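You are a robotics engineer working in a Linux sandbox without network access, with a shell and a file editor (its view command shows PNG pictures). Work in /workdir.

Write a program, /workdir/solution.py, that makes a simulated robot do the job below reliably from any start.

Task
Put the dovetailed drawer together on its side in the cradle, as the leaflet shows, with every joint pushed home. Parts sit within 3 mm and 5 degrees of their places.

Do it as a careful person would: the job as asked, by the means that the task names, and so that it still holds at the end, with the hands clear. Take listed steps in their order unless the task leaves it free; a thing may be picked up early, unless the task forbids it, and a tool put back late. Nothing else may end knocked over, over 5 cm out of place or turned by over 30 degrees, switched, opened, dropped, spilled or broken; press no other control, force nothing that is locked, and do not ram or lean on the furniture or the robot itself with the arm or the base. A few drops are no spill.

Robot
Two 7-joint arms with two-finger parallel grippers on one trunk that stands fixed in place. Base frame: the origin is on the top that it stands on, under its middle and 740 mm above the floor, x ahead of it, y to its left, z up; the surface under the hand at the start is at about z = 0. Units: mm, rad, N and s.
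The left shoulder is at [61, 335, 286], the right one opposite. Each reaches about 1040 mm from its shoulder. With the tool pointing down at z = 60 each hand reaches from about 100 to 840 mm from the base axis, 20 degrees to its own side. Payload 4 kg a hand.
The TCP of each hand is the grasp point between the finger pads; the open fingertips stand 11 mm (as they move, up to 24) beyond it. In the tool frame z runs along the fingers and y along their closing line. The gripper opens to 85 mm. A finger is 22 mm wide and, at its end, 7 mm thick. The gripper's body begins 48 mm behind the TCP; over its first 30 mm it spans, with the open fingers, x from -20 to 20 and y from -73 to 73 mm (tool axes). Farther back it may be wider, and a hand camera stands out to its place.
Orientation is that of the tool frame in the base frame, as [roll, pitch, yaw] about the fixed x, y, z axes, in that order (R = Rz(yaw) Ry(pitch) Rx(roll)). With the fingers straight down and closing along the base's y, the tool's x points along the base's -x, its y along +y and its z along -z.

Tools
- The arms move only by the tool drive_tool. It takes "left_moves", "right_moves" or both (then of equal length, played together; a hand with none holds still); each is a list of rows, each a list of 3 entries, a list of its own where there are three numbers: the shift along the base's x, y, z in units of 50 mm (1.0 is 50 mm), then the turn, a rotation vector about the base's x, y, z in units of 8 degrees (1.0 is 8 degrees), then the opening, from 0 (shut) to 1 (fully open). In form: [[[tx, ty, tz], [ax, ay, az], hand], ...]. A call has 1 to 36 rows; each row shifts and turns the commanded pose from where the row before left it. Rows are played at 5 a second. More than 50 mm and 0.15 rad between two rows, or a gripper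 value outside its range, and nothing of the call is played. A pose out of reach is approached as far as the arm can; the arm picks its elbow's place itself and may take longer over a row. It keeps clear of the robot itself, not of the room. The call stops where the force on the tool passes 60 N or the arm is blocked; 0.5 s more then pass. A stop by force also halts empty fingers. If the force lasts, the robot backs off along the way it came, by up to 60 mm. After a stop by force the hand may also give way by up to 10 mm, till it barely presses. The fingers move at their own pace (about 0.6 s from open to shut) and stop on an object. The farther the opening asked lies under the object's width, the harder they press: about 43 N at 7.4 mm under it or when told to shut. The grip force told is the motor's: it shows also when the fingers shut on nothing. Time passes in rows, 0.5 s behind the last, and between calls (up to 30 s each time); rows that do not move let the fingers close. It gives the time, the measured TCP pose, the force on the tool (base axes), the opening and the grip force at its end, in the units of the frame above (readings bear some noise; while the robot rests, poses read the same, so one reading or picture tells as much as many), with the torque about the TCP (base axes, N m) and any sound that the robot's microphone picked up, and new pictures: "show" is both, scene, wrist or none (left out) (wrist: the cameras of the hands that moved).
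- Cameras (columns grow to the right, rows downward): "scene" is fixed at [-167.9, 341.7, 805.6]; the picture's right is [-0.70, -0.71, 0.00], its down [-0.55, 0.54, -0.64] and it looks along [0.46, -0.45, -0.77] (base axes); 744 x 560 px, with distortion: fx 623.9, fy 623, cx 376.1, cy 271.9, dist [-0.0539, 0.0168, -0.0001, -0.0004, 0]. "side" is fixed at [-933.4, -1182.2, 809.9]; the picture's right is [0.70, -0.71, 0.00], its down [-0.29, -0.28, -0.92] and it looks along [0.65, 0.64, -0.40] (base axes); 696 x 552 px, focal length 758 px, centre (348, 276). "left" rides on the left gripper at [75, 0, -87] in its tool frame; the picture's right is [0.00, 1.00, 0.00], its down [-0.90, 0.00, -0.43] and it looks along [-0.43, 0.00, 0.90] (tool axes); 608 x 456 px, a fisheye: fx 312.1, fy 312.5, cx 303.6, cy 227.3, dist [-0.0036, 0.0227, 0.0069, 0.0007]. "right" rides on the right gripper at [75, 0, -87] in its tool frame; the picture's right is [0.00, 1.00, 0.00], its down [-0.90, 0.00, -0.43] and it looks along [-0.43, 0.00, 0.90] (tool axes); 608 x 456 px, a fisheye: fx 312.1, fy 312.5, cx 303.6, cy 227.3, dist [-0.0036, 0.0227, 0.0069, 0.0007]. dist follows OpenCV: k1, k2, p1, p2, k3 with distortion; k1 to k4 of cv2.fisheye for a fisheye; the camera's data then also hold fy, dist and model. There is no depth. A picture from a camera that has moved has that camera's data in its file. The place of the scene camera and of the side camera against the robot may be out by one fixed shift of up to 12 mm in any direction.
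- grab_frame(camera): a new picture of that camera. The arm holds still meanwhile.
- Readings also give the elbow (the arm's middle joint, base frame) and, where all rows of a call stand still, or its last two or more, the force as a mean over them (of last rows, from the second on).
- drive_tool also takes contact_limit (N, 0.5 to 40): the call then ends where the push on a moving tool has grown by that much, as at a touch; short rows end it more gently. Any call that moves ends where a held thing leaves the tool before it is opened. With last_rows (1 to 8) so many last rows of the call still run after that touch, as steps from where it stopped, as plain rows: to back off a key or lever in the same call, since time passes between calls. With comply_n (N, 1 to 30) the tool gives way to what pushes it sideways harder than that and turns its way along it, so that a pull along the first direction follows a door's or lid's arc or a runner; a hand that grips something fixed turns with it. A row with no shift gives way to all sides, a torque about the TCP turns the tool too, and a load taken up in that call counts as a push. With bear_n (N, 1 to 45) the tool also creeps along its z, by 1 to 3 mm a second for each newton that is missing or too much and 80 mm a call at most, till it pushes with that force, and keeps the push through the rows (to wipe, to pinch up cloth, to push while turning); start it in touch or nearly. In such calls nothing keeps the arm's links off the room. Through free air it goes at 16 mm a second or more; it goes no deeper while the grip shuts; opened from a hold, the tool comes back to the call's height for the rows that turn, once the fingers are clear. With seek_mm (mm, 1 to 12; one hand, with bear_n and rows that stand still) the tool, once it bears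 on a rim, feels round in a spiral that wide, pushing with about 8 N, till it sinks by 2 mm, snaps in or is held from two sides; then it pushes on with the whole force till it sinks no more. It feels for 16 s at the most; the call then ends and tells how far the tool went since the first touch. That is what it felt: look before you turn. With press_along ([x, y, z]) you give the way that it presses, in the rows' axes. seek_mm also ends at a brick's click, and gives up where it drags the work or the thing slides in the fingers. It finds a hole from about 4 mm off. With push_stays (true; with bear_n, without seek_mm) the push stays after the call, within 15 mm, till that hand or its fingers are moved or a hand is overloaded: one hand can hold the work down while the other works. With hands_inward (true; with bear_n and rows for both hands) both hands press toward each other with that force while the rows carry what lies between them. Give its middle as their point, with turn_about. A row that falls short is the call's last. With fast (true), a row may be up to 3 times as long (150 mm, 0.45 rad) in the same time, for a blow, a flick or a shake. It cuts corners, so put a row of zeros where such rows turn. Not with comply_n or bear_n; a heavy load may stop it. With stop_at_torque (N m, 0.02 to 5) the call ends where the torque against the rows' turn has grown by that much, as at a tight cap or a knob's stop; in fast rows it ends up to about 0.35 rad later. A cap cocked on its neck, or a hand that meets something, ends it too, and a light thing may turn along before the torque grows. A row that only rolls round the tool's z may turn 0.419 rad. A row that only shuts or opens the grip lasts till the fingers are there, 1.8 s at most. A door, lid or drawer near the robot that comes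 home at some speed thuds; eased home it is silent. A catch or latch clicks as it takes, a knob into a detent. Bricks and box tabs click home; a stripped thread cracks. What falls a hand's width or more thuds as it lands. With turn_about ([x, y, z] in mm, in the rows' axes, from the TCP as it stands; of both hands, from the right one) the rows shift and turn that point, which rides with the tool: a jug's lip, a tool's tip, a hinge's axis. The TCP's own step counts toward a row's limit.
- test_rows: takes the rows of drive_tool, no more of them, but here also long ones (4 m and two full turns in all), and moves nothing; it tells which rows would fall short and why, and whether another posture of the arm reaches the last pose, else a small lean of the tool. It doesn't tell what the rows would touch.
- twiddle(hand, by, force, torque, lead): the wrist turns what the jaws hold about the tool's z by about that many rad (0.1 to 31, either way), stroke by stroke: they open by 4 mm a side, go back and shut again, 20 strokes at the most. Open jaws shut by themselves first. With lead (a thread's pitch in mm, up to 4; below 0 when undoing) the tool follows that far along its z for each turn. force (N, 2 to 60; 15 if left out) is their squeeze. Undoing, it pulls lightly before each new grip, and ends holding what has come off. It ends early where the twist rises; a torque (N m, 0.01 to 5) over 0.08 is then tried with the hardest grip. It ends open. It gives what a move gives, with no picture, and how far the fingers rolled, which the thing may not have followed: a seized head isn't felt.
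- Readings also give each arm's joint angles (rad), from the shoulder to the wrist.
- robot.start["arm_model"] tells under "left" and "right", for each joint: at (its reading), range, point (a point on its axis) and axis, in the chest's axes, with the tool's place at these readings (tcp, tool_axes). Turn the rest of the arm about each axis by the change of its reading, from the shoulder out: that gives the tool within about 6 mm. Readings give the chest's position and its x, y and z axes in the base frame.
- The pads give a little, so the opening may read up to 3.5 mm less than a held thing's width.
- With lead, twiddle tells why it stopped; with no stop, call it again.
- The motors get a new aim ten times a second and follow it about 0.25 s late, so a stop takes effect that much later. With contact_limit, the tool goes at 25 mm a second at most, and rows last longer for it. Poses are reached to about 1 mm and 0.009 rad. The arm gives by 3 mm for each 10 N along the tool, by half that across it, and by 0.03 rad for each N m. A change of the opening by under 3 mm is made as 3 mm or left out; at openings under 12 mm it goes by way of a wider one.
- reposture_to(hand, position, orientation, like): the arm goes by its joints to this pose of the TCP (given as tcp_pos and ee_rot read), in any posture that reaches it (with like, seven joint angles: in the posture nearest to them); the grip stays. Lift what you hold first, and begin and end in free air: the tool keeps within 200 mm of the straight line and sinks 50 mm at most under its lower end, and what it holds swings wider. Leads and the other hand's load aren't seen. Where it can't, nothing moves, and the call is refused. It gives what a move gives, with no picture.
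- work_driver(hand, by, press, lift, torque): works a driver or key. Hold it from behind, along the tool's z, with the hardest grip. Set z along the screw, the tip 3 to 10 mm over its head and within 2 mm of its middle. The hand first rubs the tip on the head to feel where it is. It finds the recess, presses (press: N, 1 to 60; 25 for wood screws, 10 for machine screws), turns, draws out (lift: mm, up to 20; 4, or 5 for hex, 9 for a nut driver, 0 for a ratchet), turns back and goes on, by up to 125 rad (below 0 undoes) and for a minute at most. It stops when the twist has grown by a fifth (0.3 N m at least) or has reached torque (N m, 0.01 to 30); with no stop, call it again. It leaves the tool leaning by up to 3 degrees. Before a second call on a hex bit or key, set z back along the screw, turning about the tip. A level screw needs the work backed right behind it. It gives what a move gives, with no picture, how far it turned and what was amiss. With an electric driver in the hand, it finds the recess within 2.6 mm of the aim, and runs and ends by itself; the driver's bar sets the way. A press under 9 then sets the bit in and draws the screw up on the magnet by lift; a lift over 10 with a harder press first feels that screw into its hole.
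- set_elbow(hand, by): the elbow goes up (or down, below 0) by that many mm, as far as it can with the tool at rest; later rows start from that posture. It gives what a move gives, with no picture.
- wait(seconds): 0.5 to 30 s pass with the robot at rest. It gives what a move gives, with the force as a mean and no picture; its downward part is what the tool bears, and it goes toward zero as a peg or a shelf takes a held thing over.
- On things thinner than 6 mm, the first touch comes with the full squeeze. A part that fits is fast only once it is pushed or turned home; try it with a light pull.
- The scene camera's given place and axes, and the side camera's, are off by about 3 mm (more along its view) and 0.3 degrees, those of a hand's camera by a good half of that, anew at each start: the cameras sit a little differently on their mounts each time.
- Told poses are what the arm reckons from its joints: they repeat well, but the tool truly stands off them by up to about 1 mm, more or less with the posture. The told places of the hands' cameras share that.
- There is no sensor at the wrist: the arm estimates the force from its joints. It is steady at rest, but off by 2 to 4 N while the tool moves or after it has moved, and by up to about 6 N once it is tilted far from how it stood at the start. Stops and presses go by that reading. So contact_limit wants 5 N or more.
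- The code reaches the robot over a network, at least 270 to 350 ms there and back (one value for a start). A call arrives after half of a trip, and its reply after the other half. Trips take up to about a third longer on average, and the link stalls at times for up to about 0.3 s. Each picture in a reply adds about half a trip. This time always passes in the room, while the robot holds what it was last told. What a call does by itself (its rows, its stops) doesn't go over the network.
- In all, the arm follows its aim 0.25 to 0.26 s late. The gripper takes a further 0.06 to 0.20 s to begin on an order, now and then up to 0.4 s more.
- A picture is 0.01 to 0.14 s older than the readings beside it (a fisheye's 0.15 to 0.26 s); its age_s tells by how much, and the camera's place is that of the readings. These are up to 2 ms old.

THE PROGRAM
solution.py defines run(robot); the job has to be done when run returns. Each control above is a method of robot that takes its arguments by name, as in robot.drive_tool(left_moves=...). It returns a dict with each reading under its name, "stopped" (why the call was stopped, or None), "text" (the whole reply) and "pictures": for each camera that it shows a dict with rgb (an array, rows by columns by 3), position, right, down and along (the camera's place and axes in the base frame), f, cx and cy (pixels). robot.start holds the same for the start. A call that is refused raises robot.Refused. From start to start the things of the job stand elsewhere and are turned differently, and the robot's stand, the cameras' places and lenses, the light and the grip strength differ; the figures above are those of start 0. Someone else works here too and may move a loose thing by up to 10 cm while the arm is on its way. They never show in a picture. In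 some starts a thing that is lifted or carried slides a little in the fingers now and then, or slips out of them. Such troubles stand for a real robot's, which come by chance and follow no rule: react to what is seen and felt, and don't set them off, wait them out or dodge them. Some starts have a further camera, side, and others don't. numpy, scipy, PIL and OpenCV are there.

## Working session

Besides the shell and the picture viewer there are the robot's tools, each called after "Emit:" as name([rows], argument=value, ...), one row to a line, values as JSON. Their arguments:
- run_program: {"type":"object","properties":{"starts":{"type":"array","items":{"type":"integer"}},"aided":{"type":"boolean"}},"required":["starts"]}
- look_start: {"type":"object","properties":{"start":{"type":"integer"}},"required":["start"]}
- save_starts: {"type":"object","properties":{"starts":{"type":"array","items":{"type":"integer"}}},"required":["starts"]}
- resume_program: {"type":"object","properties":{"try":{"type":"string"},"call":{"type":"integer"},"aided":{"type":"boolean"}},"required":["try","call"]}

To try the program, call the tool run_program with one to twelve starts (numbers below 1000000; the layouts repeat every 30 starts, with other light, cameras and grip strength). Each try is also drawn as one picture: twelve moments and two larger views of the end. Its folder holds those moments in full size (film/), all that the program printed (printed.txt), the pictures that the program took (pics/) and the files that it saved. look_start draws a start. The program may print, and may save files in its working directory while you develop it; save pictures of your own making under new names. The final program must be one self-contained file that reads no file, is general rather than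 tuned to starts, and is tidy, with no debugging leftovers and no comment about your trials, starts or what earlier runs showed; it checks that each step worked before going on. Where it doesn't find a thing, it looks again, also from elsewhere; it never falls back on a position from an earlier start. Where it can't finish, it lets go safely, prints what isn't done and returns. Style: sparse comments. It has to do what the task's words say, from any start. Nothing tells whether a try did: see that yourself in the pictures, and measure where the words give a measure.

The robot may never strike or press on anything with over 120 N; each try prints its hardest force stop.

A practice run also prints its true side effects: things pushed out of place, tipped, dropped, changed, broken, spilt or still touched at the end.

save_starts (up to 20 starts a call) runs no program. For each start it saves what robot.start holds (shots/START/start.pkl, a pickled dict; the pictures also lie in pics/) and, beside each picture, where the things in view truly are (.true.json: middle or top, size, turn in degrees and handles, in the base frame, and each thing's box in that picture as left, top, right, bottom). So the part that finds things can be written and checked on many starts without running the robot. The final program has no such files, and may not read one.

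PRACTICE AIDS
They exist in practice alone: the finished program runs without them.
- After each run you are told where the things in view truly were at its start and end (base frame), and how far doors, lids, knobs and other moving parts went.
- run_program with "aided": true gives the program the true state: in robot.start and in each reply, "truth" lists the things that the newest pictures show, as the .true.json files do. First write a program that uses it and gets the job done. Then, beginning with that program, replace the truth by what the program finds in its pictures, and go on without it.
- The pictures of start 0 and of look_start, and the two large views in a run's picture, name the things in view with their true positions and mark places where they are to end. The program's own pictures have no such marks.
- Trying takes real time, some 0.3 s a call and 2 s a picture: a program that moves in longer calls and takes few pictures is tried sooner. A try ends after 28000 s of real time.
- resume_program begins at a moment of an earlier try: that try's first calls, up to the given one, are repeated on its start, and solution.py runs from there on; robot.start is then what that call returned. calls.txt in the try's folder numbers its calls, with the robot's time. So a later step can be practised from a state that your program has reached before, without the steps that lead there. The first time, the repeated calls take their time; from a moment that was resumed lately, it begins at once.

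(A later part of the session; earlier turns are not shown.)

```bash
cd /workdir && sed -n 900,1330p solution.py
```

```text
STAND = Shape([box((-60, 72), (-45, 45), (0, 105)), column(0, 0, 26, 450),
               column(61, 335, 55, 340), column(61, -335, 55, 340)], step=8)
HEADROOM, TALL, APPROACH = 31, 280, 100


@functools.lru_cache(maxsize=None)
def hand_solid(width):
    return Solid(hand_pieces(width) + WRIST_PIECES)


class Grasp:
    """A way to hold a part: hold is its pose in the tool's frame, span its thickness between the pads;
    a part that is taken askew may roll to a narrower one."""

    def __init__(self, hold, span, narrowest, cost, play=22):
        self.hold, self.span, self.least, self.cost = hold, span, narrowest - 3.6, cost
        self.opening = int(min(85, span + play))


def grasps(part, T, tight):
    """The ways to hold a part that lies at T, with the tool coming from above; tight ones just nip an edge."""
    R, corners = T[:3, :3], apply(T, part.shape.corners if part.shape is not FRONT else BACK.corners)
    thin, wide, long = R.T[np.argsort(part.half)]
    frames = [(thin, long, 0), (thin, wide, 0), (wide, long, 0)]
    if abs(long[2]) < 0.6 and min(abs(thin[2]), abs(wide[2])) > 0.2:
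        frames.append((unit(np.cross(long, Z)), long, 3))
    for (closing, along, skew), sign in itertools.product(frames + [(wide, thin, 0)], (1, -1)):
        down = sign * np.cross(closing, along)
        span, length, depth = (np.ptp(corners @ axis) for axis in (closing, along, down))
        by_edges = part.shape is UPPER and depth < 20
        if span > 70 or down[2] > (0.1 if by_edges or tight else -0.5):
            continue
        across = (corners @ closing).max() - span / 2 - T[:3, 3] @ closing
        top = (corners @ down).min() - T[:3, 3] @ down
        pad = pad_pieces(span)[0] * (1, 0, 1)
        room = max(0, length / 2 - 14)
        bites = [depth - 2] if skew else [min(14 if tight else 33, depth - 1.5)]
        if by_edges:
            bites += [depth + 4, depth + 10]
        offsets = np.linspace(-room, room, 7) if room > 20 and not skew else [0]
        for tilt, side, offset, bite in itertools.product(np.arange(-60, 61, 15) * DEG, (1, -1), offsets, bites):
            z = turn(tilt * closing) @ down
            axes = np.array([np.cross(side * closing, z), side * closing, z]).T
            if z[2] < -0.45 and not (skew and abs(tilt) > 0.3):
                tip = (pad @ axes.T @ down).max()
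                tool = pose(T[:3, 3] + across * closing + offset * along + (top + bite - tip) * down, axes)
                tool[2, 3] += np.clip(1.5 - apply(tool, np.vstack(pad_pieces(span)))[:, 2].min(), 0, 2.5)
                cost = skew + 3 * (span > 20) + max(0, 22 - bite) * (0.1 + 0.15 * abs(tilt))
                yield Grasp(inv(tool) @ T, span, 2 * part.half.min() if skew else span, cost, 10 if tight else 22)


class Planner:
    """Rates tool poses by how well they keep off the things around."""

    def __init__(self, part, things, doubt):
        self.leeway = 85 + 20 * doubt
        self.solids = [(STAND, np.eye(4))] + [(t.shape, t.pose) for t in things]
        self.points = np.vstack([apply(T, shape.points[::2]) for shape, T in self.solids])
        outline = ConvexHull(np.vstack([self.points[:, :2], apply(part.pose, part.bounds)[:, :2]])).equations
        self.far_side = outline[outline[:, 0] > 0.5]

    def outside(self, P):
        """How far points reach beyond the things that were found; what stands there is unknown, and may be tall."""
        return (P[P[:, 2] < TALL, :2] @ self.far_side[:, :2].T + self.far_side[:, 2]).max(initial=0)

    def cost(self, tool, *widths):
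        """Infinite where the hand, at one of these openings, would touch something on its last way in."""
        if tool[2, 2] > -0.45 or widths[1:] and self.cost(tool, *widths[1:]) == np.inf:
            return np.inf
        hand = hand_solid(int(widths[0]))
        corners = apply(tool, hand.corners)
        if corners[:, 2].min() < 0.8:
            return np.inf
        P = apply(inv(tool), self.points)
        P = P[(np.abs(P[:, :2]) < 110).all(1) & (P[:, 2] < 45)]
        gap = min(hand.gaps(np.vstack([P, P + 25 * Z])).min(initial=30), *[
            shape.gaps(apply(inv(T), corners)).min() for shape, T in self.solids if len(shape.pieces) < 8])
        outside = max(self.outside(corners), self.outside(corners - APPROACH * tool[:3, 2]) - 50)
        lean = np.arccos(min(1, -tool[2, 2]))
        return np.inf if gap < 1.5 or outside > self.leeway else 4 / gap + max(0, outside - 50) / 20 + 2 * lean ** 2 + 0.3 * (1 + tool[0, 0])

    def slides(self, part, shift):
        """Whether a part can be drawn that way over the top, keeping off the things around and within reach."""
        way = [shifted(part.pose, share * shift) for share in np.linspace(0, 1, 8)]
        gaps = [part.body.gaps(apply(inv(T), self.points)).min() for T in way]
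        return min(gaps) > min(gaps[0], 3) - 1 and remoteness(way[-1][:3, 3]) < max(450, remoteness(way[0][:3, 3]))


def remoteness(points):
    """How far places are from the middle of the top's handy part."""
    return np.linalg.norm((points[..., :2] - (290, 0)) * (2, 1), axis=-1)


def fits_in_hand(part, grasp):
    P = apply(grasp.hold, np.vstack([part.shape.points[::3], part.shape.corners]))
    return hand_solid(int(grasp.span) + 12).gaps(P).min() > 1.5 and \
        hand_solid(grasp.opening).gaps(np.vstack([P, P + 12 * Z, P + 24 * Z])).min() > 1.5


def suits_fitting(part, grasp):
    """Parts go in held from above, and those that stand on edge by their faces."""
    return abs(grasp.hold[2, 2]) > 0.85 and (grasp.span < 20 or part.shape is UPPER)


class Floor:
    """Knows how far each place on the top is from anything that stands there."""

    def __init__(self, views, things):
        self.origin, self.step = np.array([70.0, -520.0]), 8
        cells = np.dstack(np.meshgrid(np.arange(55), np.arange(110), [0], indexing="ij")) * float(self.step) + (*self.origin, 0)
        bare = np.zeros(cells.shape[:2], bool)
        for view in views:
            uv = view.project(apply(view.from_base, cells))
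            bare |= view.shows(uv) & (sample(colour_shares(view)["grey"], uv / 2) > 0.6)
        for solid, T in [(STAND, np.eye(4))] + [(t.body, t.pose) for t in things]:
            for piece in solid.pieces:
                edges = ConvexHull(apply(T, piece)[:, :2]).equations
                bare &= (cells[..., :2] @ edges[:, :2].T + edges[:, 2]).max(-1) > 0
        self.room = self.step * ndimage.distance_transform_edt(np.pad(bare, 1))[1:-1, 1:-1]
        self.spots = cells[::3, ::3].reshape(-1, 3)

    def places(self, part, R, count=4):
        """The roomiest places for a part that is turned by R, each with a cost."""
        corners = part.shape.corners @ R.T
        outline = skin((0, 0, 0), part.half, 25)[0] @ R.T
        cells = ((self.spots[:, None] + outline)[..., :2] - self.origin) / self.step
        room = ndimage.map_coordinates(self.room, np.moveaxis(cells, 2, 0), order=1).min(1)
        costs = 60 / np.clip(room, 1, 70) + remoteness(self.spots) / 300
        # a board's faces are best seen when they look to the sides
        costs, chosen = costs + abs(R[0, 1]), []
        for k in np.argsort(costs):
            if room[k] > 14 and len(chosen) < count and all(np.linalg.norm(self.spots[k] - self.spots[j]) > 70 for j in chosen):
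                chosen.append(k)
        return [(costs[k], pose(self.spots[k] - corners[:, 2].min() * Z, R)) for k in chosen]


# ---------------------------------------------------------------- the job

ORDER = ("front", "back", "bottom", "first divider", "second divider", "upper side")
RAILS = Solid(cradle_pieces())
LOOKOUTS = {"right": [(410, -360), (410, -110), (230, -130), (230, -430)],
            "left": [(410, 300), (410, 80), (230, 60), (230, 250)]}
PARKING = {"left": pose([300, 450, 360], DOWN), "right": pose([300, -520, 360], DOWN)}
DRAWER_TOP = 129
PATIENCE = 36
# how far a fitted part may shift and turn about its foot
PLAYS = {FRONT: (0.3, 0.6, 0.2, 0.01, 0.003, 0.008), BACK: (0.3, 0.6, 0.2, 0.01, 0.003, 0.008),
         PANEL: (0.3, 0.5, 0.2, 0.002, 0.004, 0.002), DIVIDER: (1.5, 0.25, 0.2, 0.003, 0.003, 0.006),
         UPPER: (0.5, 1, 0.5, 0.005, 0.005, 0.004)}
# how far along x and y a part is swayed when it stands on something short of its seat
SWEEPS = {FRONT: (0.3, 0.6), BACK: (0.3, 0.6), PANEL: (1.1, 0), DIVIDER: (0, 0.9), UPPER: (0.8, 0.8)}


class Job:
    def __init__(self, robot):
        self.hands = [Hand(robot, "right"), Hand(robot, "left")]
        self.things = make_things()
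        self.cradle, self.parts = self.things["cradle"], [self.things[name] for name in ORDER]
        self.views, self.sights, self.frame = [], [], None
        self.rng, self.doubt = np.random.default_rng(0), 0

    def known(self, *but):
        held = [hand.load for hand in self.hands]
        return [t for t in self.things.values() if t.pose is not None and t not in but and t not in held]

    def fitted(self):
        return [part for part in self.parts if part.fitted]

    # ---- getting about

    @staticmethod
    def bulk(load=None, hold=None):
        """Corners of the hand and its load, in the tool's frame."""
        points = hand_solid(85).corners
        return np.vstack([points, apply(hold, load.bounds)]) if load else points

    def skyline(self):
        return max([DRAWER_TOP] + [apply(t.pose, t.bounds)[:, 2].max() for t in self.known()])

    def raised(self, tool, bulk, extra=0):
        """The pose above, at which the hand and its load pass over everything."""
        return shifted(tool, max(0, self.skyline() + HEADROOM + extra - apply(tool, bulk)[:, 2].min()) * Z)

    def sweeps_clear(self, hand, start, end, bulk):
        swept = np.array([apply(hand.arm.tool_at(q), bulk) for q in np.linspace(start, end, 16)])
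        low = swept[swept[..., 2] < TALL]
        return swept[..., 2].min() > self.skyline() + 9 and STAND.gaps(swept.reshape(-1, 3)).min() > 8 and \
            low[:, 0].max(initial=0) < max(swept[[0, -1], :, 0].max(), 400) + 15

    def cross(self, hand, goal, *then):
        """Gets above the goal, or gives the rows that do; None if there is no way."""
        bulk = self.bulk(hand.load, hand.hold)
        for extra in (0, 45, 90, 135):
            start, end = (self.raised(T, bulk, extra) for T in (hand.aim, goal))
            joints = hand.arm.posture([end, goal, *then])[1]
            if joints is None:
                return None
            if np.abs(joints - hand.joints).max() < 0.45:
                return hand.path(hand.aim, start) + [start] + hand.path(start, end) + [end]
            short = start[2, 3] > hand.aim[2, 3] + 1 and hand.play(hand.path(hand.aim, start))
            if self.sweeps_clear(hand, hand.joints, joints, bulk) and hand.swing(end, joints):
                return [end]
            if short:
                break
        return None

    def travel(self, hand, goal, *then, show=None):
        """Up, across and down to the goal, in a posture that suits the poses to come; False if out of reach."""
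        for other in self.hands:
            if other is not hand and goal is not PARKING[hand.name]:
                self.park(other)
        joints, way = hand.arm.posture([goal, *then])[1], self.cross(hand, goal, *then)
        for share in () if joints is None else (0.5, 0.25, 0.75):
            if way is None:
                spin = spin_of(hand.arm.tool_at(hand.joints + share * (joints - hand.joints))[:3, :3] @ DOWN)
                y = hand.aim[1, 3] + share * (goal[1, 3] - hand.aim[1, 3])
                self.drive(hand, self.cross(hand, pose([300, 0.7 * y + 0.3 * hand.arm.shoulder[1], 250], turn(spin * Z) @ DOWN)) or [])
                way = self.cross(hand, goal, *then)
        arrived = bool(way) and self.drive(hand, way + hand.path(way[-1], goal) + [goal], show)
        if not arrived:
            hand.arm.barred += then
        return arrived

    def drive(self, hand, poses, show=None):
        """False if the poses are out of reach."""
        stopped = hand.play(poses, show)
        if stopped and stopped != OUT_OF_REACH:
            self.bar(poses[-1])
            raise Setback(f"the {hand.name} hand was stopped on its way: {stopped}")
        return not stopped or close(hand.tool, poses[-1], 4, 0.03)

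    def bar(self, tool):
        for hand in self.hands:
            hand.arm.barred += [tool, tool @ HALF_TURNS[3]]

    def rise(self, hand):
        goal = self.raised(hand.aim, self.bulk(hand.load, hand.hold))
        if goal[2, 3] > hand.aim[2, 3] + 1:
            hand.move(goal, pace=20, rest=0)

    def park(self, hand):
        spot = PARKING[hand.name]
        if not (close(hand.aim, spot, 20, 0.5) or self.travel(hand, spot)):
            hand.move(shifted(hand.aim, 80 * unit((spot - hand.aim)[:3, 3])), pace=10, contact_limit=8)
            self.travel(hand, spot)

    def nearest_hand(self, point):
        return min(self.hands, key=lambda hand: np.linalg.norm((hand.tool[:3, 3] + hand.arm.shoulder) / 2 - point))

    def look_from(self, hand, spot):
        self.rise(hand)
        hand.opening = 1
        for yaw in (0, -0.4, 0.4, -0.8, 0.8):
            if self.travel(hand, pose(spot, turn(yaw * Z) @ DOWN), show="wrist"):
                return [hand.view()]
        return []

    def look_round(self, point):
        hand = min(self.hands, key=lambda h: np.linalg.norm(h.arm.shoulder - point))
        return [view for x, y in point[:2] + [(0, -120), (70, 0), (0, 120)]
                for view in self.look_from(hand, [np.clip(x, 230, 430), y, 220])]

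    # ---- finding

    def survey(self, lost=None, last=None):
        """Looks over the whole top, and closely round where a thing was lost; finds all that has moved or is missing."""
        dx, dy = self.rng.uniform((-40, -40), (10, 40)) if self.views else (0, 0)
        self.views = [view for hand in self.hands for x, y in LOOKOUTS[hand.name]
                      for view in self.look_from(hand, [x + dx, y + dy, 330])]
        if last is not None:
            self.views += self.look_round(last[:3, 3] + (dx, dy, 0))
        for thing in self.known(self.cradle, *self.fitted()):
            if not self.follow(thing, self.views, flips=False):
                thing.pose = None
        for thing in self.things.values():
            if thing.pose is None:
                self.accept(thing, locate(thing, self.views, self.known(), last if thing is lost else None))

    def accept(self, thing, fit):
        if fit is None or fit.merit < (GOOD if thing is self.cradle else FAIR if thing.loose else 0.3):
            return False
        thing.pose = fit.pose
        return True

    def follow(self, thing, views, flips=True):
        """Updates a thing's pose if these views show it near where it was."""
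        known = self.known(thing)
        fit = refine(thing, thing.pose, best_views(thing.pose, views, 4), known, 4, 0.05)
        return self.accept(thing, polish(thing, fit, views, known, 4, flips))

    def find(self, thing):
        last, thing.pose = thing.pose, None
        for _ in range(3):
            self.survey(thing, last)
            if thing.pose is not None:
                return
        raise Setback(f"the {thing.name} is nowhere to be seen")

    # ---- checking

    def examine(self, part, views):
        """Fits a part as it may stand in its joints: at home, too high, leaning or too far out."""
        spread = np.multiply(PLAYS[part.shape], (1.5, 1.5, 0, 1, 1, 1)) + (0, 0, 5, 0.08 * (part.shape is not PANEL), 0, 0)
        starts = [(0, rise, 0) for rise in (0, GROOVE_DEPTH, PIN_LENGTH) if rise <= part.entry]
        starts += [(0, 0, lean) for lean in np.linspace(-0.39, 0.39, 13) if part.half[1] < 50]
        starts += [(out, 0, 0) for out in (-4, -8) if part.shape is DIVIDER]
        home, known, foot = self.frame @ part.home, self.known(part), pose(-part.half[2] * Z)
        fit = max((fit_pose(part, home, views, known, spread, foot, (out, 0, rise, lean, 0, 0)) for out, rise, lean in starts),
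                  key=lambda f: f.evidence)
        for flip in part.unlike[1:]:
            turned = fit_pose(part, fit.pose @ flip, views, known, PLAYS[part.shape])
            if turned.evidence > fit.evidence + 40:
                fit.pose, fit.merit = turned.pose, 0
        return fit

    def review(self):
        """Looks into the drawer from its open side, and notes which parts stand askew or are out of their joints."""
        if not self.fitted() or self.strays():
            return
        centre, upper = self.cradle.pose[:3, 3], self.parts[-1]
        hand = self.nearest_hand(centre)
        views = [view for dy in (-45, 45) for view in self.look_from(hand, [centre[0] - 50, centre[1] + dy, 210])]
        if len(views) < 2:
            raise Setback("the drawer can't be looked into")
        fit = fit_pose(self.cradle, self.cradle.pose, views, self.known(self.cradle), [1.5, 1.5, 0.7, 0.002, 0.002, 0.004])
        views[1].from_base, views[1].slack = shifted(views[1].from_base, [*fit.x[6:], 0]), 0.1
        self.frame, covered = fit.pose, self.parts[2:5] if upper.fitted else []
        for part in self.fitted():
            part.pose = self.frame @ part.home
        for part in [p for p in self.fitted() if p not in covered]:
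            fit = self.examine(part, views)
            out, rise, lean = -fit.x[0], fit.x[2], abs(fit.x[3])
            part.pose, part.askew = fit.pose, (lean > 2 * DEG or out > 2) and part.half[1] < 50
            # under the upper side, the front and the back are as far down as it is
            rise = rise + lean * HALF_LENGTH if part is upper else 0 if covered else rise
            part.fitted = fit.merit > FAIR and rise < {PANEL: 1, DIVIDER: 3}.get(part.shape, 2.2)
            if not part.fitted:
                print(f"The {part.name} isn't home.")
        upper.fitted = upper.fitted and all(p.fitted and not p.askew for p in self.parts)

    def straighten(self, part):
        """Shuts the fingers gently round the place where a board should stand, and slides it in if it sticks out."""
        print(f"The {part.name} stands askew; setting it right.")
        home, span, opening = self.frame @ part.home, 2 * part.half[1], 46 if part.shape is DIVIDER else 66
        goal, top = home @ pose((part.half[2] - 3) * Z, DOWN), apply(inv(home) @ part.pose, part.half[2] * Z)[1]
        # one that leans far over is first brought up by the finger behind it
        first = shifted(goal, np.sign(top) * max(0, abs(top) + 2 - (opening - span) / 2) * home[:3, 1])
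        hand = self.nearest_hand(goal[:3, 3])
        self.rise(hand)
        hand.opening = opening / 85
        if not self.travel(hand, shifted(first, 45 * Z), goal) or any(hand.move(T, pace=4, contact_limit=7) for T in (first, goal)):
            part.fitted = False
            raise Setback(f"the fingers can't get round the {part.name}", part)
        for width in np.arange(opening, span - 5, -5):
            hand.grip(width)
        out = (inv(part.pose) @ home)[0, 3]
        if out > 2:
            hand.move(shifted(hand.aim, (out - 0.6) * home[:3, 0]), pace=1, contact_limit=7)
        self.release(hand, span)

    # ---- planning

    @staticmethod
    def takes(part, start, planner, tight=False):
        """The grasps that are free with the part at this pose, with their costs."""
        found = [(g.cost + planner.cost(start @ inv(g.hold), g.opening, g.span), g) for g in grasps(part, start, tight)]
        return [(cost, g) for cost, g in found if cost < np.inf and fits_in_hand(part, g)]

    def strain(self, hand, part, grasp, start, goal):
        """How awkward the arm's postures are at both ends of a move, and how far its joints turn between them."""
        start, end = (T @ inv(grasp.hold) for T in (start, goal))
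        bulk, approach = self.bulk(part, grasp.hold), start @ pose(-APPROACH * Z)
        placing, after = hand.arm.posture([self.raised(end, bulk, 45), end])
        taking, before = (0, hand.joints) if hand.load or after is None else \
            hand.arm.posture([self.raised(start, bulk, 45), self.raised(approach, self.bulk(), 45), approach, start])
        if before is None or after is None:
            return np.inf
        return taking + placing + 0.5 * np.abs(after - before).max() + np.linalg.norm(hand.arm.shoulder - start[:3, 3]) / 500

    def ways(self, part, start, takes, goals, planner, hands):
        """Yields a hand, a grasp and a goal for each goal that can be reached, cheapest first."""
        queue, served = [], set()
        takes, goals = ([(cost + self.doubt * self.rng.random(), item) for cost, item in items] for items in (takes, goals))
        for (i, (taking, grasp)), (j, (placing, goal)) in itertools.product(enumerate(takes), enumerate(goals)):
            tool = goal @ inv(grasp.hold)
            lever = np.linalg.norm((tool - goal)[:2, 3]) + 2 * max(0, (goal - tool)[2, 3])
            heapq.heappush(queue, (taking + placing + 1.5 * planner.cost(tool, grasp.span + 10, grasp.span) + lever / 25, i, j, -1))
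        while queue and queue[0][0] < np.inf:
            cost, i, j, k = heapq.heappop(queue)
            grasp, goal = takes[i][1], goals[j][1]
            if j not in served and k < 0:
                for k, hand in enumerate(hands):
                    heapq.heappush(queue, (cost - 1 + self.strain(hand, part, grasp, start, goal), i, j, k))
            elif j not in served:
                served.add(j)
                yield hands[k], grasp, goal

    def resting_places(self, part):
        """Lists of places to leave a part at: turned as it goes in, tipped over, and lying as it does now."""
        if part.shape is PANEL:
            block = self.things["panel block"]
            slots = [] if block.pose is None else [pose([*block.pose[:2, 3], SLOT_FLOOR + 52], block.pose[:3, :3])]
            return [[(0, slot @ flip) for slot in slots for flip in part.alike]]
        floor = Floor(self.views, self.known(part))
        upright = [flip[:3, :3] for flip in part.alike if flip[0, 0] > 0]
        tipped = [turn(90 * DEG * axis) for axis in ((X, -X) if part.shape is UPPER else (X, Y, -Y))]
        return [[place for R in attitudes for yaw in COMPASS[::2] for place in floor.places(part, turn(yaw * Z) @ R)]
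                for attitudes in (upright, tipped, [part.pose[:3, :3]])]

    def way_home(self, part, start, takes, planner):
        """A move into the drawer; the front and the back are stood up first, so that their grooves can be seen."""
        if part.shape in (FRONT, BACK) and start[2, 2] < 0.8:
            return None
        homes = [(0, self.cradle.pose @ part.home @ flip) for flip in part.alike]
        return next(self.ways(part, start, [t for t in takes if suits_fitting(part, t[1])], homes, planner, self.hands), None)

    def way_on(self, part, start, takes, planner, stages, hands):
        """A move to a resting place from which the part can go home, if need be by way of earlier stages."""
        routes = [(stages[k], stages[:n]) for k, n in ((0, 0), (1, 1), (2, 1), (2, 2)) if k < len(stages)]
        for goals, earlier in routes:
            for way in itertools.islice(self.ways(part, start, takes, goals, planner, hands), 8 * len(stages)):
                then = part, way[2], self.takes(part, way[2], planner), planner
                if rests(part, way[2]) and (self.way_home(*then) or self.way_on(*then, earlier, self.hands)):
                    return way
        return None

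    def way_aside(self, part, takes, planner, hands):
        """A move to a resting place: one that leads home, or else any that may open a new way."""
        state, stages = (part, part.pose, takes, planner), self.resting_places(part)
        elsewhere = [(cost, goal) for cost, goal in sum(stages, []) if not close(goal, part.pose, 80, 0.7)]
```

```bash
cd /workdir && sed -n 1330,1737p solution.py
```

```text
        elsewhere = [(cost, goal) for cost, goal in sum(stages, []) if not close(goal, part.pose, 80, 0.7)]
        return self.way_on(*state, stages, hands) or next(self.ways(*state[:3], elsewhere, planner, hands), None)

    def way_out(self, part, planner):
        """A hand, its pose with the fingertips on a lying part, and a shift that brings the part to where it can be taken."""
        level = abs(part.pose[2, np.argmin(part.half)])
        if level < 0.6 or part.pose[2, 3] > 35:
            return None
        tips = shifted(pose(part.pose[:3, 3]), part.half.min() / level * Z)
        shifts = [turn(yaw * Z) @ (far * X) for far in (35, 70) for yaw in COMPASS[::2]]
        gains = [(len(self.takes(part, shifted(part.pose, d), planner)), d) for d in shifts if planner.slides(part, d)]
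        for _, shift in sorted((gain for gain in gains if gain[0]), key=lambda gain: -gain[0] * (1 + self.doubt * self.rng.random())):
            tools = [tips @ pose(R=turn(lean * np.cross(Z, unit(shift))) @ turn(yaw * Z) @ DOWN) @ pose(-23 * Z)
                     for lean in (0, 0.3) for yaw in COMPASS[::2]]
            cost, hand, tool = min(((planner.cost(T, 24) + planner.cost(shifted(T, shift), 24) +
                                     hand.arm.posture([self.raised(T, self.bulk(), 45), T, shifted(T, shift)])[0], hand, T)
                                    for T in tools for hand in self.hands), key=lambda way: way[0])
            if cost < np.inf:
                return hand, tool, shift
        return None

    def carry(self, part, fit=True):
        """Fits a part if it can be held the right way for that, or else sets it down elsewhere for a better hold."""
        planner = Planner(part, self.known(part), self.doubt)
        takes = self.takes(part, part.pose, planner)
        direct = fit and self.way_home(part, part.pose, takes, planner)
        way = direct or self.way_aside(part, takes, planner, self.hands) or \
            self.way_aside(part, self.takes(part, part.pose, planner, tight=True), planner, self.hands)
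        if not way:
            self.draw_out(part, planner)
            return
        hand, grasp, goal = way
        self.pick(hand, part, grasp)
        if direct:
            self.insert(hand, part, goal)
        else:
            self.lift(hand)
            self.set_down(hand, part, goal)

    def put_away(self, hand):
        part = hand.load
        part.pose = hand.tool @ hand.hold
        held = Grasp(hand.hold, hand.grasp.span, 0, 0)
        way = self.way_aside(part, [(0, held)], Planner(part, self.known(part), self.doubt), [hand])
        if not way:
            raise Setback(f"there is no place to put the {part.name}")
        self.set_down(hand, part, way[2])

    # ---- handling

    def pick(self, hand, part, grasp):
        self.rise(hand)
        hand.opening, views = grasp.opening / 85, []
        for back in (APPROACH, APPROACH / 2):
            before, goal = part.pose, part.pose @ inv(grasp.hold) @ pose(-back * Z)
            if views:
                hand.move(goal, rest=2, show="wrist")
            elif not self.travel(hand, goal, goal @ pose(back * Z), show="wrist"):
                raise Setback(f"the {part.name} is out of reach", part)
            views.append(hand.view())
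            seen = self.follow(part, views, flips=False)
            if not seen:
                raise Setback(f"the {part.name} isn't where it was seen", part)
            if not close(part.pose, before, 15, 0.25):
                raise Setback(f"the {part.name} lies otherwise than was thought")
        goal = part.pose @ inv(grasp.hold)
        goal[2, 3] += max(0, 1.5 - apply(goal, hand_solid(int(grasp.span)).corners)[:, 2].min())
        hand.move(goal @ pose(-45 * Z), rest=0)
        if hand.move(goal, pace=6, contact_limit=8) and np.linalg.norm((hand.tool - goal)[:3, 3]) > 3:
            hand.move(goal @ pose(-60 * Z), pace=15)
            self.bar(goal)
            raise Setback(f"the fingers met something on their way to the {part.name}", part)
        hand.grip(0)
        if not grasp.least < hand.width < grasp.span + 5:
            hand.grip(grasp.opening)
            hand.move(goal @ pose(-60 * Z), pace=15)
            raise Setback(f"the fingers missed the {part.name}", part)
        off = twist_of(inv(hand.tool) @ part.pose @ inv(grasp.hold))
        hand.gripped = hand.hold = twist(off * (1, 0, 1, 0, 1, 0)) @ grasp.hold
        hand.load, hand.grasp = part, grasp

    def draw_out(self, part, planner):
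        """Draws a part that lies too close to something for any grasp into the open."""
        way = self.way_out(part, planner)
        if not way:
            raise Setback(f"there is no way to take hold of the {part.name}", part)
        print(f"The {part.name} lies hemmed in; drawing it out.")
        hand, tool, shift = way
        self.rise(hand)
        hand.opening = 24 / 85
        if not self.travel(hand, shifted(tool, 40 * Z), tool, shifted(tool, shift)):
            raise Setback(f"the {part.name} is out of reach", part)
        hand.move(shifted(tool, -6 * Z), pace=4, contact_limit=6)
        if hand.tool[2, 3] < tool[2, 3] + 12:
            hand.play([hand.aim] * 3 + hand.path(hand.aim, shifted(hand.aim, shift), 4), bear_n=9, press_along=[0, 0, -1])
            part.pose = shifted(part.pose, shift)
        hand.move(shifted(hand.aim, 40 * Z), pace=10)
        hand.aim = hand.tool
        if not self.follow(part, self.look_round(part.pose[:3, 3])):
            raise Setback(f"the {part.name} didn't come along", part)

    @staticmethod
    def lift(hand):
        hand.move(shifted(hand.aim, 30 * Z), pace=10)

    def try_hold(self, hand, part):
        """Lifts the load a little, and puts it back if it doesn't come along as it was taken."""
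        taken = hand.aim
        self.lift(hand)
        fit = self.follow_slip(hand, hand.view())
        if self.doubt < 1 and (fit.quality < FAIR or np.hypot(*fit.x[:2]) > 8):
            hand.move(taken, pace=3, contact_limit=6)
            if (hand.tool @ hand.hold)[2, 3] < part.pose[2, 3] + 14:
                self.release(hand, hand.grasp.span)
            raise Setback(f"the {part.name} slid as it was lifted", part)
        if fit.quality < POOR:
            raise Setback(f"the {part.name} doesn't sit in the fingers as planned")

    @staticmethod
    def follow_slip(hand, view):
        """Fits the load where it may have slid or tipped to between the pads, and notes where it is now."""
        down = unit(-hand.tool[2, :3] * (1, 0, 1))

        def slide(x):
            return pose(x[0] * down + x[1] * np.cross(Y, down), turn(x[2] * Y))

        def layout(x):
            return [(view, hand.load.shape, inv(hand.mount) @ slide(x) @ hand.hold, [view.hand])]

        fit = firm = Fit(layout, (0.8, 0.7, 0.006), (3, 2, 1.4, 1))
        for spread, tips in (((8, 1, 0.015), [0]), ((8, 4, 0.1), [-0.25, -0.1, 0.1, 0.25])):
            tries = [Fit(layout, spread, start=(drop, 0, tip)) for drop in (0, 4, 8) for tip in tips]
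            best = max((f for f in tries if f.x[0] > -2), key=lambda f: f.evidence, default=fit)
            fit = best if best.evidence > fit.evidence + 5 + 0.06 * firm.count else fit
        fit.slid = fit is not firm or np.hypot(*fit.x[:2]) > 1.5
        if fit.slid:
            hand.hold, hand.gripped = slide(fit.x) @ hand.hold, slide(fit.x) @ hand.gripped
            view.gripped = hand.gripped
        return fit

    def set_down(self, hand, part, goal):
        def above(height, dx=0):
            return shifted(goal @ pose(dx * X), height * Z) @ inv(hand.hold)

        if not self.travel(hand, above(45), above(0), show="wrist"):
            raise Setback(f"the place for the {part.name} is out of reach")
        self.follow_slip(hand, hand.view())
        for dx in (0, 1.5, -1.5, 3, -3, 0) if part.shape is PANEL else (0,):
            hand.move(above(28, dx), pace=10)
            hand.move(above(-8, dx), pace=2, contact_limit=6)
            if (hand.tool @ hand.hold)[2, 3] < goal[2, 3] + 12:
                break
        part.pose = goal
        self.release(hand, hand.grasp.span)
        if not self.follow(part, self.look_round(goal[:3, 3])):
            raise Setback(f"the {part.name} didn't stay where it was put", part)

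    @staticmethod
    def release(hand, span):
        hand.load = None
        hand.grip(span + 12)
        hand.move(hand.aim @ pose(-80 * Z), pace=20)

    # ---- fitting

    def sight(self, hand):
        """Takes a picture, and measures the lower side, the fitted parts and the held part against each other."""
        view = hand.view()
        slid, self.sights = self.follow_slip(hand, view).slid, self.sights[-3:] + [view]
        fitted = self.fitted()
        shapes = [SIDE] + [p.shape for p in fitted + [hand.load]]

        def poses(x, view):
            frame, *plays, held = [twist(part) for part in x.reshape(-1, 6)]
            frame = self.cradle.pose @ frame
            stood = [frame @ pose(p.home[:3, 3] * (1, 1, 0)) @ T @ pose(p.home[2, 3] * Z) for p, T in zip(fitted, plays)]
            return [frame, *stood, view.tool @ held @ view.gripped]

        def layout(x):
            scenes = [(view, [(shape, view.from_base @ T) for shape, T in zip(shapes, poses(x, view))]) for view in self.sights]
            return [(view, shape, T, [view.hand, (RAILS, placed[0][1])] + placed[:i] + placed[i + 1:])
                    for view, placed in scenes for i, (shape, T) in enumerate(placed)]

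        spread = [2, 2, 1, 0.003, 0.003, 0.005] + [s for p in fitted for s in PLAYS[p.shape]] + [0.6, 0.2, 0.7, 0.003, 0.005, 0.003]
        start = np.r_[twist_of(inv(self.cradle.pose) @ self.frame), np.zeros(len(spread) - 12), twist_of(hand.hold @ inv(hand.gripped))]
        fit = Fit(layout, spread, (6, 4, 3, 2, 1.4, 1, 1), start)
        if fit.quality < POOR:
            raise Setback("the drawer doesn't look as it should")
        self.frame, *rest = poses(fit.x, view)
        for part, T in zip(fitted + [hand.load], rest):
            part.pose = T
        hand.hold = inv(hand.tool) @ hand.load.pose
        return slid

    def seat(self, part):
        """Where the part has to go; the bottom and the upper side follow the front and the back."""
        T = part.home
        if part.half[1] > 50:
            level = (0, 0, INNER_HEIGHT / 2)
            a, b = (apply(inv(self.frame) @ end.pose, level) - apply(end.home, level) for end in self.parts[:2])
            T = pose((a + b) / 2 * (1, 1, 0), turn((b - a)[0] / (2 * HALF_LENGTH - BOARD) * Z)) @ T
        return pose((self.frame @ T)[:3, 3], turn(spin_of((self.frame @ T)[:3, :3]) * Z))

    def over(self, hand, height, offset=(0, 0)):
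        return self.seat(hand.load) @ pose([*offset, height]) @ inv(hand.hold)

    def miss(self, hand):
        return twist_of(inv(self.seat(hand.load)) @ hand.tool @ hand.hold)

    def measure(self, hand, part):
        """Sights the part against its joints from beside them, where it doesn't hide them, and then from over them."""
        if part.shape is UPPER:
            camera = inv(hand.hold) @ hand.mount
            eye, ray = camera[:3, 3], camera[:3, :3] @ (0, -0.2, 1)
            seen = eye[1] - ray[1] * eye[2] / min(ray[2], -0.5)
            asides = [(-66, end.home[1, 3] - seen) for end in self.parts[:2]]
        else:
            asides = [(-12, 0) if part.shape is PANEL else (-8 * (part.shape is DIVIDER), np.sign(part.home[1, 3]) * 14)]
        for _ in range(3):
            hand.move(self.over(hand, part.entry + 16), pace=8, rest=0, contact_limit=10)
            if part.shape is DIVIDER:
                self.touch_off(hand, asides[0])
            for x, y in asides:
                hand.move(self.over(hand, part.entry + 16, (x, 0)), pace=25, rest=0)
                hand.move(self.over(hand, part.entry + 16, (x, y)), pace=25, rest=2, show="wrist")
                self.sight(hand)
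            hand.move(self.over(hand, part.entry + 16, (x, 0)), pace=25, rest=0)
            hand.move(self.over(hand, part.entry + 16), pace=25, rest=0)
            hand.move(self.over(hand, part.entry + 7, (-1, 0)), pace=8, rest=2, show="wrist", contact_limit=10)
            # the upper side slides along its length, where it has play
            if not self.sight(hand) or part.shape is UPPER:
                return

    def touch_off(self, hand, offset):
        """Feels how far a divider has slid, which its edge hardly shows, by standing it on the lower side."""
        entry = hand.load.entry
        hand.move(self.over(hand, entry + 16, offset), pace=15, rest=0)
        touched = hand.move(self.over(hand, entry - 4, offset), pace=2, contact_limit=7)
        slid = self.miss(hand)[2] - entry
        if touched and abs(slid) > 1.5:
            hand.gripped = hand.hold = inv(hand.tool) @ shifted(hand.tool @ hand.hold, -slid * Z)
            self.sights = []

    def line_up(self, hand, height, offset, slack):
        part = hand.load
        foot = box(*np.c_[-part.half, part.half])[::2]
        hand.land(self.over(hand, height, offset), apply(hand.hold, foot), slack, self.rng)

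    def sink(self, hand, height, pace=1.0, limit=7):
        """Straight down to a height above the seat; False if the part stands on something before that."""
        hand.move(shifted(hand.aim, (height - self.miss(hand)[2]) * Z), pace, contact_limit=limit)
        return self.miss(hand)[2] < max(height, 0) + 2

    def sway(self, hand, top, bottom, sweep, rows, middle=(0, 0)):
        """Sinks while going to and fro, so that an edge finds its groove."""
        phases = self.rng.uniform(0, 2 * np.pi, 2) + np.outer(np.arange(rows), (0.6, 0.45))
        heights, offsets = np.linspace(top, bottom, rows), middle + np.multiply(sweep, np.sin(phases))
        way = [shifted(hand.aim, (top - self.miss(hand)[2]) * Z)] + [self.over(hand, h, d) for h, d in zip(heights, offsets)]
        hand.play(way + [self.over(hand, bottom, middle)] * 2, contact_limit=10)
        return self.miss(hand)[2] < max(bottom, 0) + 2

    def bed_in(self, hand, scales):
        sweep = np.array(SWEEPS[hand.load.shape])
        return self.sink(hand, -2, limit=9) or any(self.sway(hand, self.miss(hand)[2] + 2, -2, k * sweep, 26) for k in scales)

    def enter(self, hand, part, slack, offsets, scales):
        """Lines the part up just above its joints and tries places round there till it goes in."""
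        slid = False
        for attempt, offset in enumerate(offsets):
            if attempt % 2 == 0 or slid and part.shape is not UPPER:
                self.measure(hand, part)
            self.line_up(hand, part.entry + 3, offset, slack)
            if (part.entry < 5 or self.sink(hand, part.entry - 5)) and self.bed_in(hand, scales):
                return True
            slid = self.follow_slip(hand, hand.view()).slid
            if slid and self.miss(hand)[2] < part.entry - 3 and self.bed_in(hand, scales):
                return True
            hand.move(shifted(hand.aim, (part.entry + 6 - self.miss(hand)[2]) * Z), pace=4, rest=0)
            self.sights = []
        return False

    def slide_bottom(self, hand, part):
        """The back's corner pin overhangs its groove and would pinch the bottom. So the bottom starts beside
        the grooves; the front and the back give way, and drop onto its ends as it sways past them."""
        self.measure(hand, part)
        self.line_up(hand, part.entry + 4, (2, 0), (0.35, 0.5))
        if self.sink(hand, 76, 2) and self.sway(hand, 76, 38, (1.3, 0), 53, (-0.4, 0)):
            self.sink(hand, 8, 2)
        # a slide doesn't show on the bottom's edge, so the review has the last word
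        return self.miss(hand)[2] < 30 and (self.bed_in(hand, (0.6, 1, 1.4, 0.8, 1.8, 1)) or self.miss(hand)[2] < 12)

    def bring_in(self, hand, part):
        self.try_hold(hand, part)
        self.frame, self.sights = self.cradle.pose, []
        for other in self.fitted():
            other.pose = self.frame @ other.home
        # the upper side keeps beside the drawer while it is high enough to do harm by falling
        aside = {UPPER: (-85, 0), PANEL: (-45, 0)}.get(part.shape, (-14 * (part.shape is DIVIDER), -np.sign(part.home[1, 3]) * 18))
        if not self.travel(hand, self.over(hand, part.entry + 45, aside), self.over(hand, 0), show="wrist"):
            raise Setback("the cradle is out of reach")
        self.sight(hand)
        hand.move(self.over(hand, part.entry + 22, aside) if part.shape is UPPER else self.over(hand, part.entry + 45, (-6, 0)), pace=15)
        steps = np.array([0, 0.4, -0.4, -0.8, 0, 0.8, 1.2, -1.2])[:, None]
        if part.shape is PANEL:
            return self.slide_bottom(hand, part)
        if part.shape is DIVIDER:
            return self.enter(hand, part, (0.5, 0.15), steps[:5] * (0, 1), (0.8, 1.4))
        if part.shape is UPPER:
            return self.enter(hand, part, (0.25, 0.35), steps[:6] * (1, 0), (0.7, 1, 1.4, 1))
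        return self.enter(hand, part, (0.2, 0.35), steps * (1, 0), (1,))

    def insert(self, hand, part, goal):
        flip = min(part.alike, key=lambda f: angle_between(self.cradle.pose @ part.home @ f, goal))
        hand.gripped = hand.hold = hand.hold @ flip
        if not (self.nearly_home(part, 7, 0.05) and self.bed_in(hand, (0.7, 1.2)) or self.bring_in(hand, part)):
            raise Setback(f"the {part.name} doesn't go home")
        hand.move(shifted(hand.aim, -4 * Z), pace=2, rest=2)
        hand.move(shifted(hand.aim, max(0, hand.tool[2, 3] - hand.aim[2, 3] - 1) * Z), pace=2)
        part.pose, part.fitted = hand.tool @ hand.hold, True
        self.release(hand, hand.grasp.span)

    # ---- the whole

    def nearly_home(self, part, rise, lean):
        home, foot = (self.cradle.pose if self.frame is None else self.frame) @ part.home, -part.half[2] * Z
        T = min((part.pose @ flip for flip in part.alike), key=lambda T: angle_between(T, home))
        return angle_between(T, home) < lean and (np.abs(apply(inv(home) @ T, foot) - foot) < (4, 4, rise)).all()

    def strays(self):
        """The parts that lie on the drawer or in it without being fitted, highest first."""
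        def on_drawer(part):
            points = apply(inv(self.cradle.pose) @ part.pose, part.core)
            return (np.abs(points[:, :2]) < (HALF_WIDTH + 6, HALF_LENGTH + 6)).all(1).any()
        return sorted((p for p in self.known(*self.fitted()) if p.loose and on_drawer(p)), key=lambda p: -p.pose[2, 3])

    def advance(self, part):
        """One step toward getting this part home."""
        if self.cradle.pose is None:
            self.find(self.cradle)
        strays = [p for p in self.strays() if p is not part]
        if strays:
            self.carry(strays[0], fit=False)
        elif part.fitted:
            self.straighten(part)
        else:
            if part.pose is None:
                self.find(part)
            self.carry(part)
        self.review()

    def recover(self, lost):
        for hand in self.hands:
            self.rise(hand)
            if hand.load:
                self.put_away(hand)
        if lost and not lost.fitted:
            self.find(lost)
            lost.fitted = self.nearly_home(lost, 3, 0.25)
        self.review()

    def next_part(self):
        return next((part for part in self.parts if part.askew or not part.fitted), None)

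    def work(self):
        trouble, most, tries = None, 0, 0
        while tries < PATIENCE and (trouble or self.next_part()):
            self.doubt = np.clip(0.4 * (tries - 2), 0, 3)
            try:
                if trouble:
                    self.recover(trouble.lost)
                trouble = None
                if self.next_part():
                    self.advance(self.next_part())
            except Setback as why:
                print(f"Setback: {why}.")
                trouble = why
            tries += 1
            if len(self.fitted()) > most:
                most, tries = len(self.fitted()), 0
            if tries % 6 == 0:
                for hand in self.hands:
                    hand.arm.barred = []

    def finish(self):
        """Lowers what a hand still holds till it is borne, clears the hands and says what is done."""
        for hand in self.hands:
            with contextlib.suppress(Setback):
                if hand.load:
                    hand.move(shifted(hand.aim, -hand.aim[2, 3] * Z), pace=4, contact_limit=6)
                    self.release(hand, hand.grasp.span)
            with contextlib.suppress(Setback):
                self.park(hand)
        undone = [part.name for part in self.parts if part.askew or not part.fitted]
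        print("Not done: " + ", ".join(undone) + "." if undone else "The drawer is together.")

    def run(self):
        with contextlib.suppress(Setback):
            for hand in self.hands:
                hand.calibrate(hand.view())
                hand.move(pose([*hand.aim[:2, 3], max(340, hand.aim[2, 3])], hand.aim[:3, :3]))
            self.survey()
        self.work()
        self.finish()


def run(robot):
    Job(robot).run()
```

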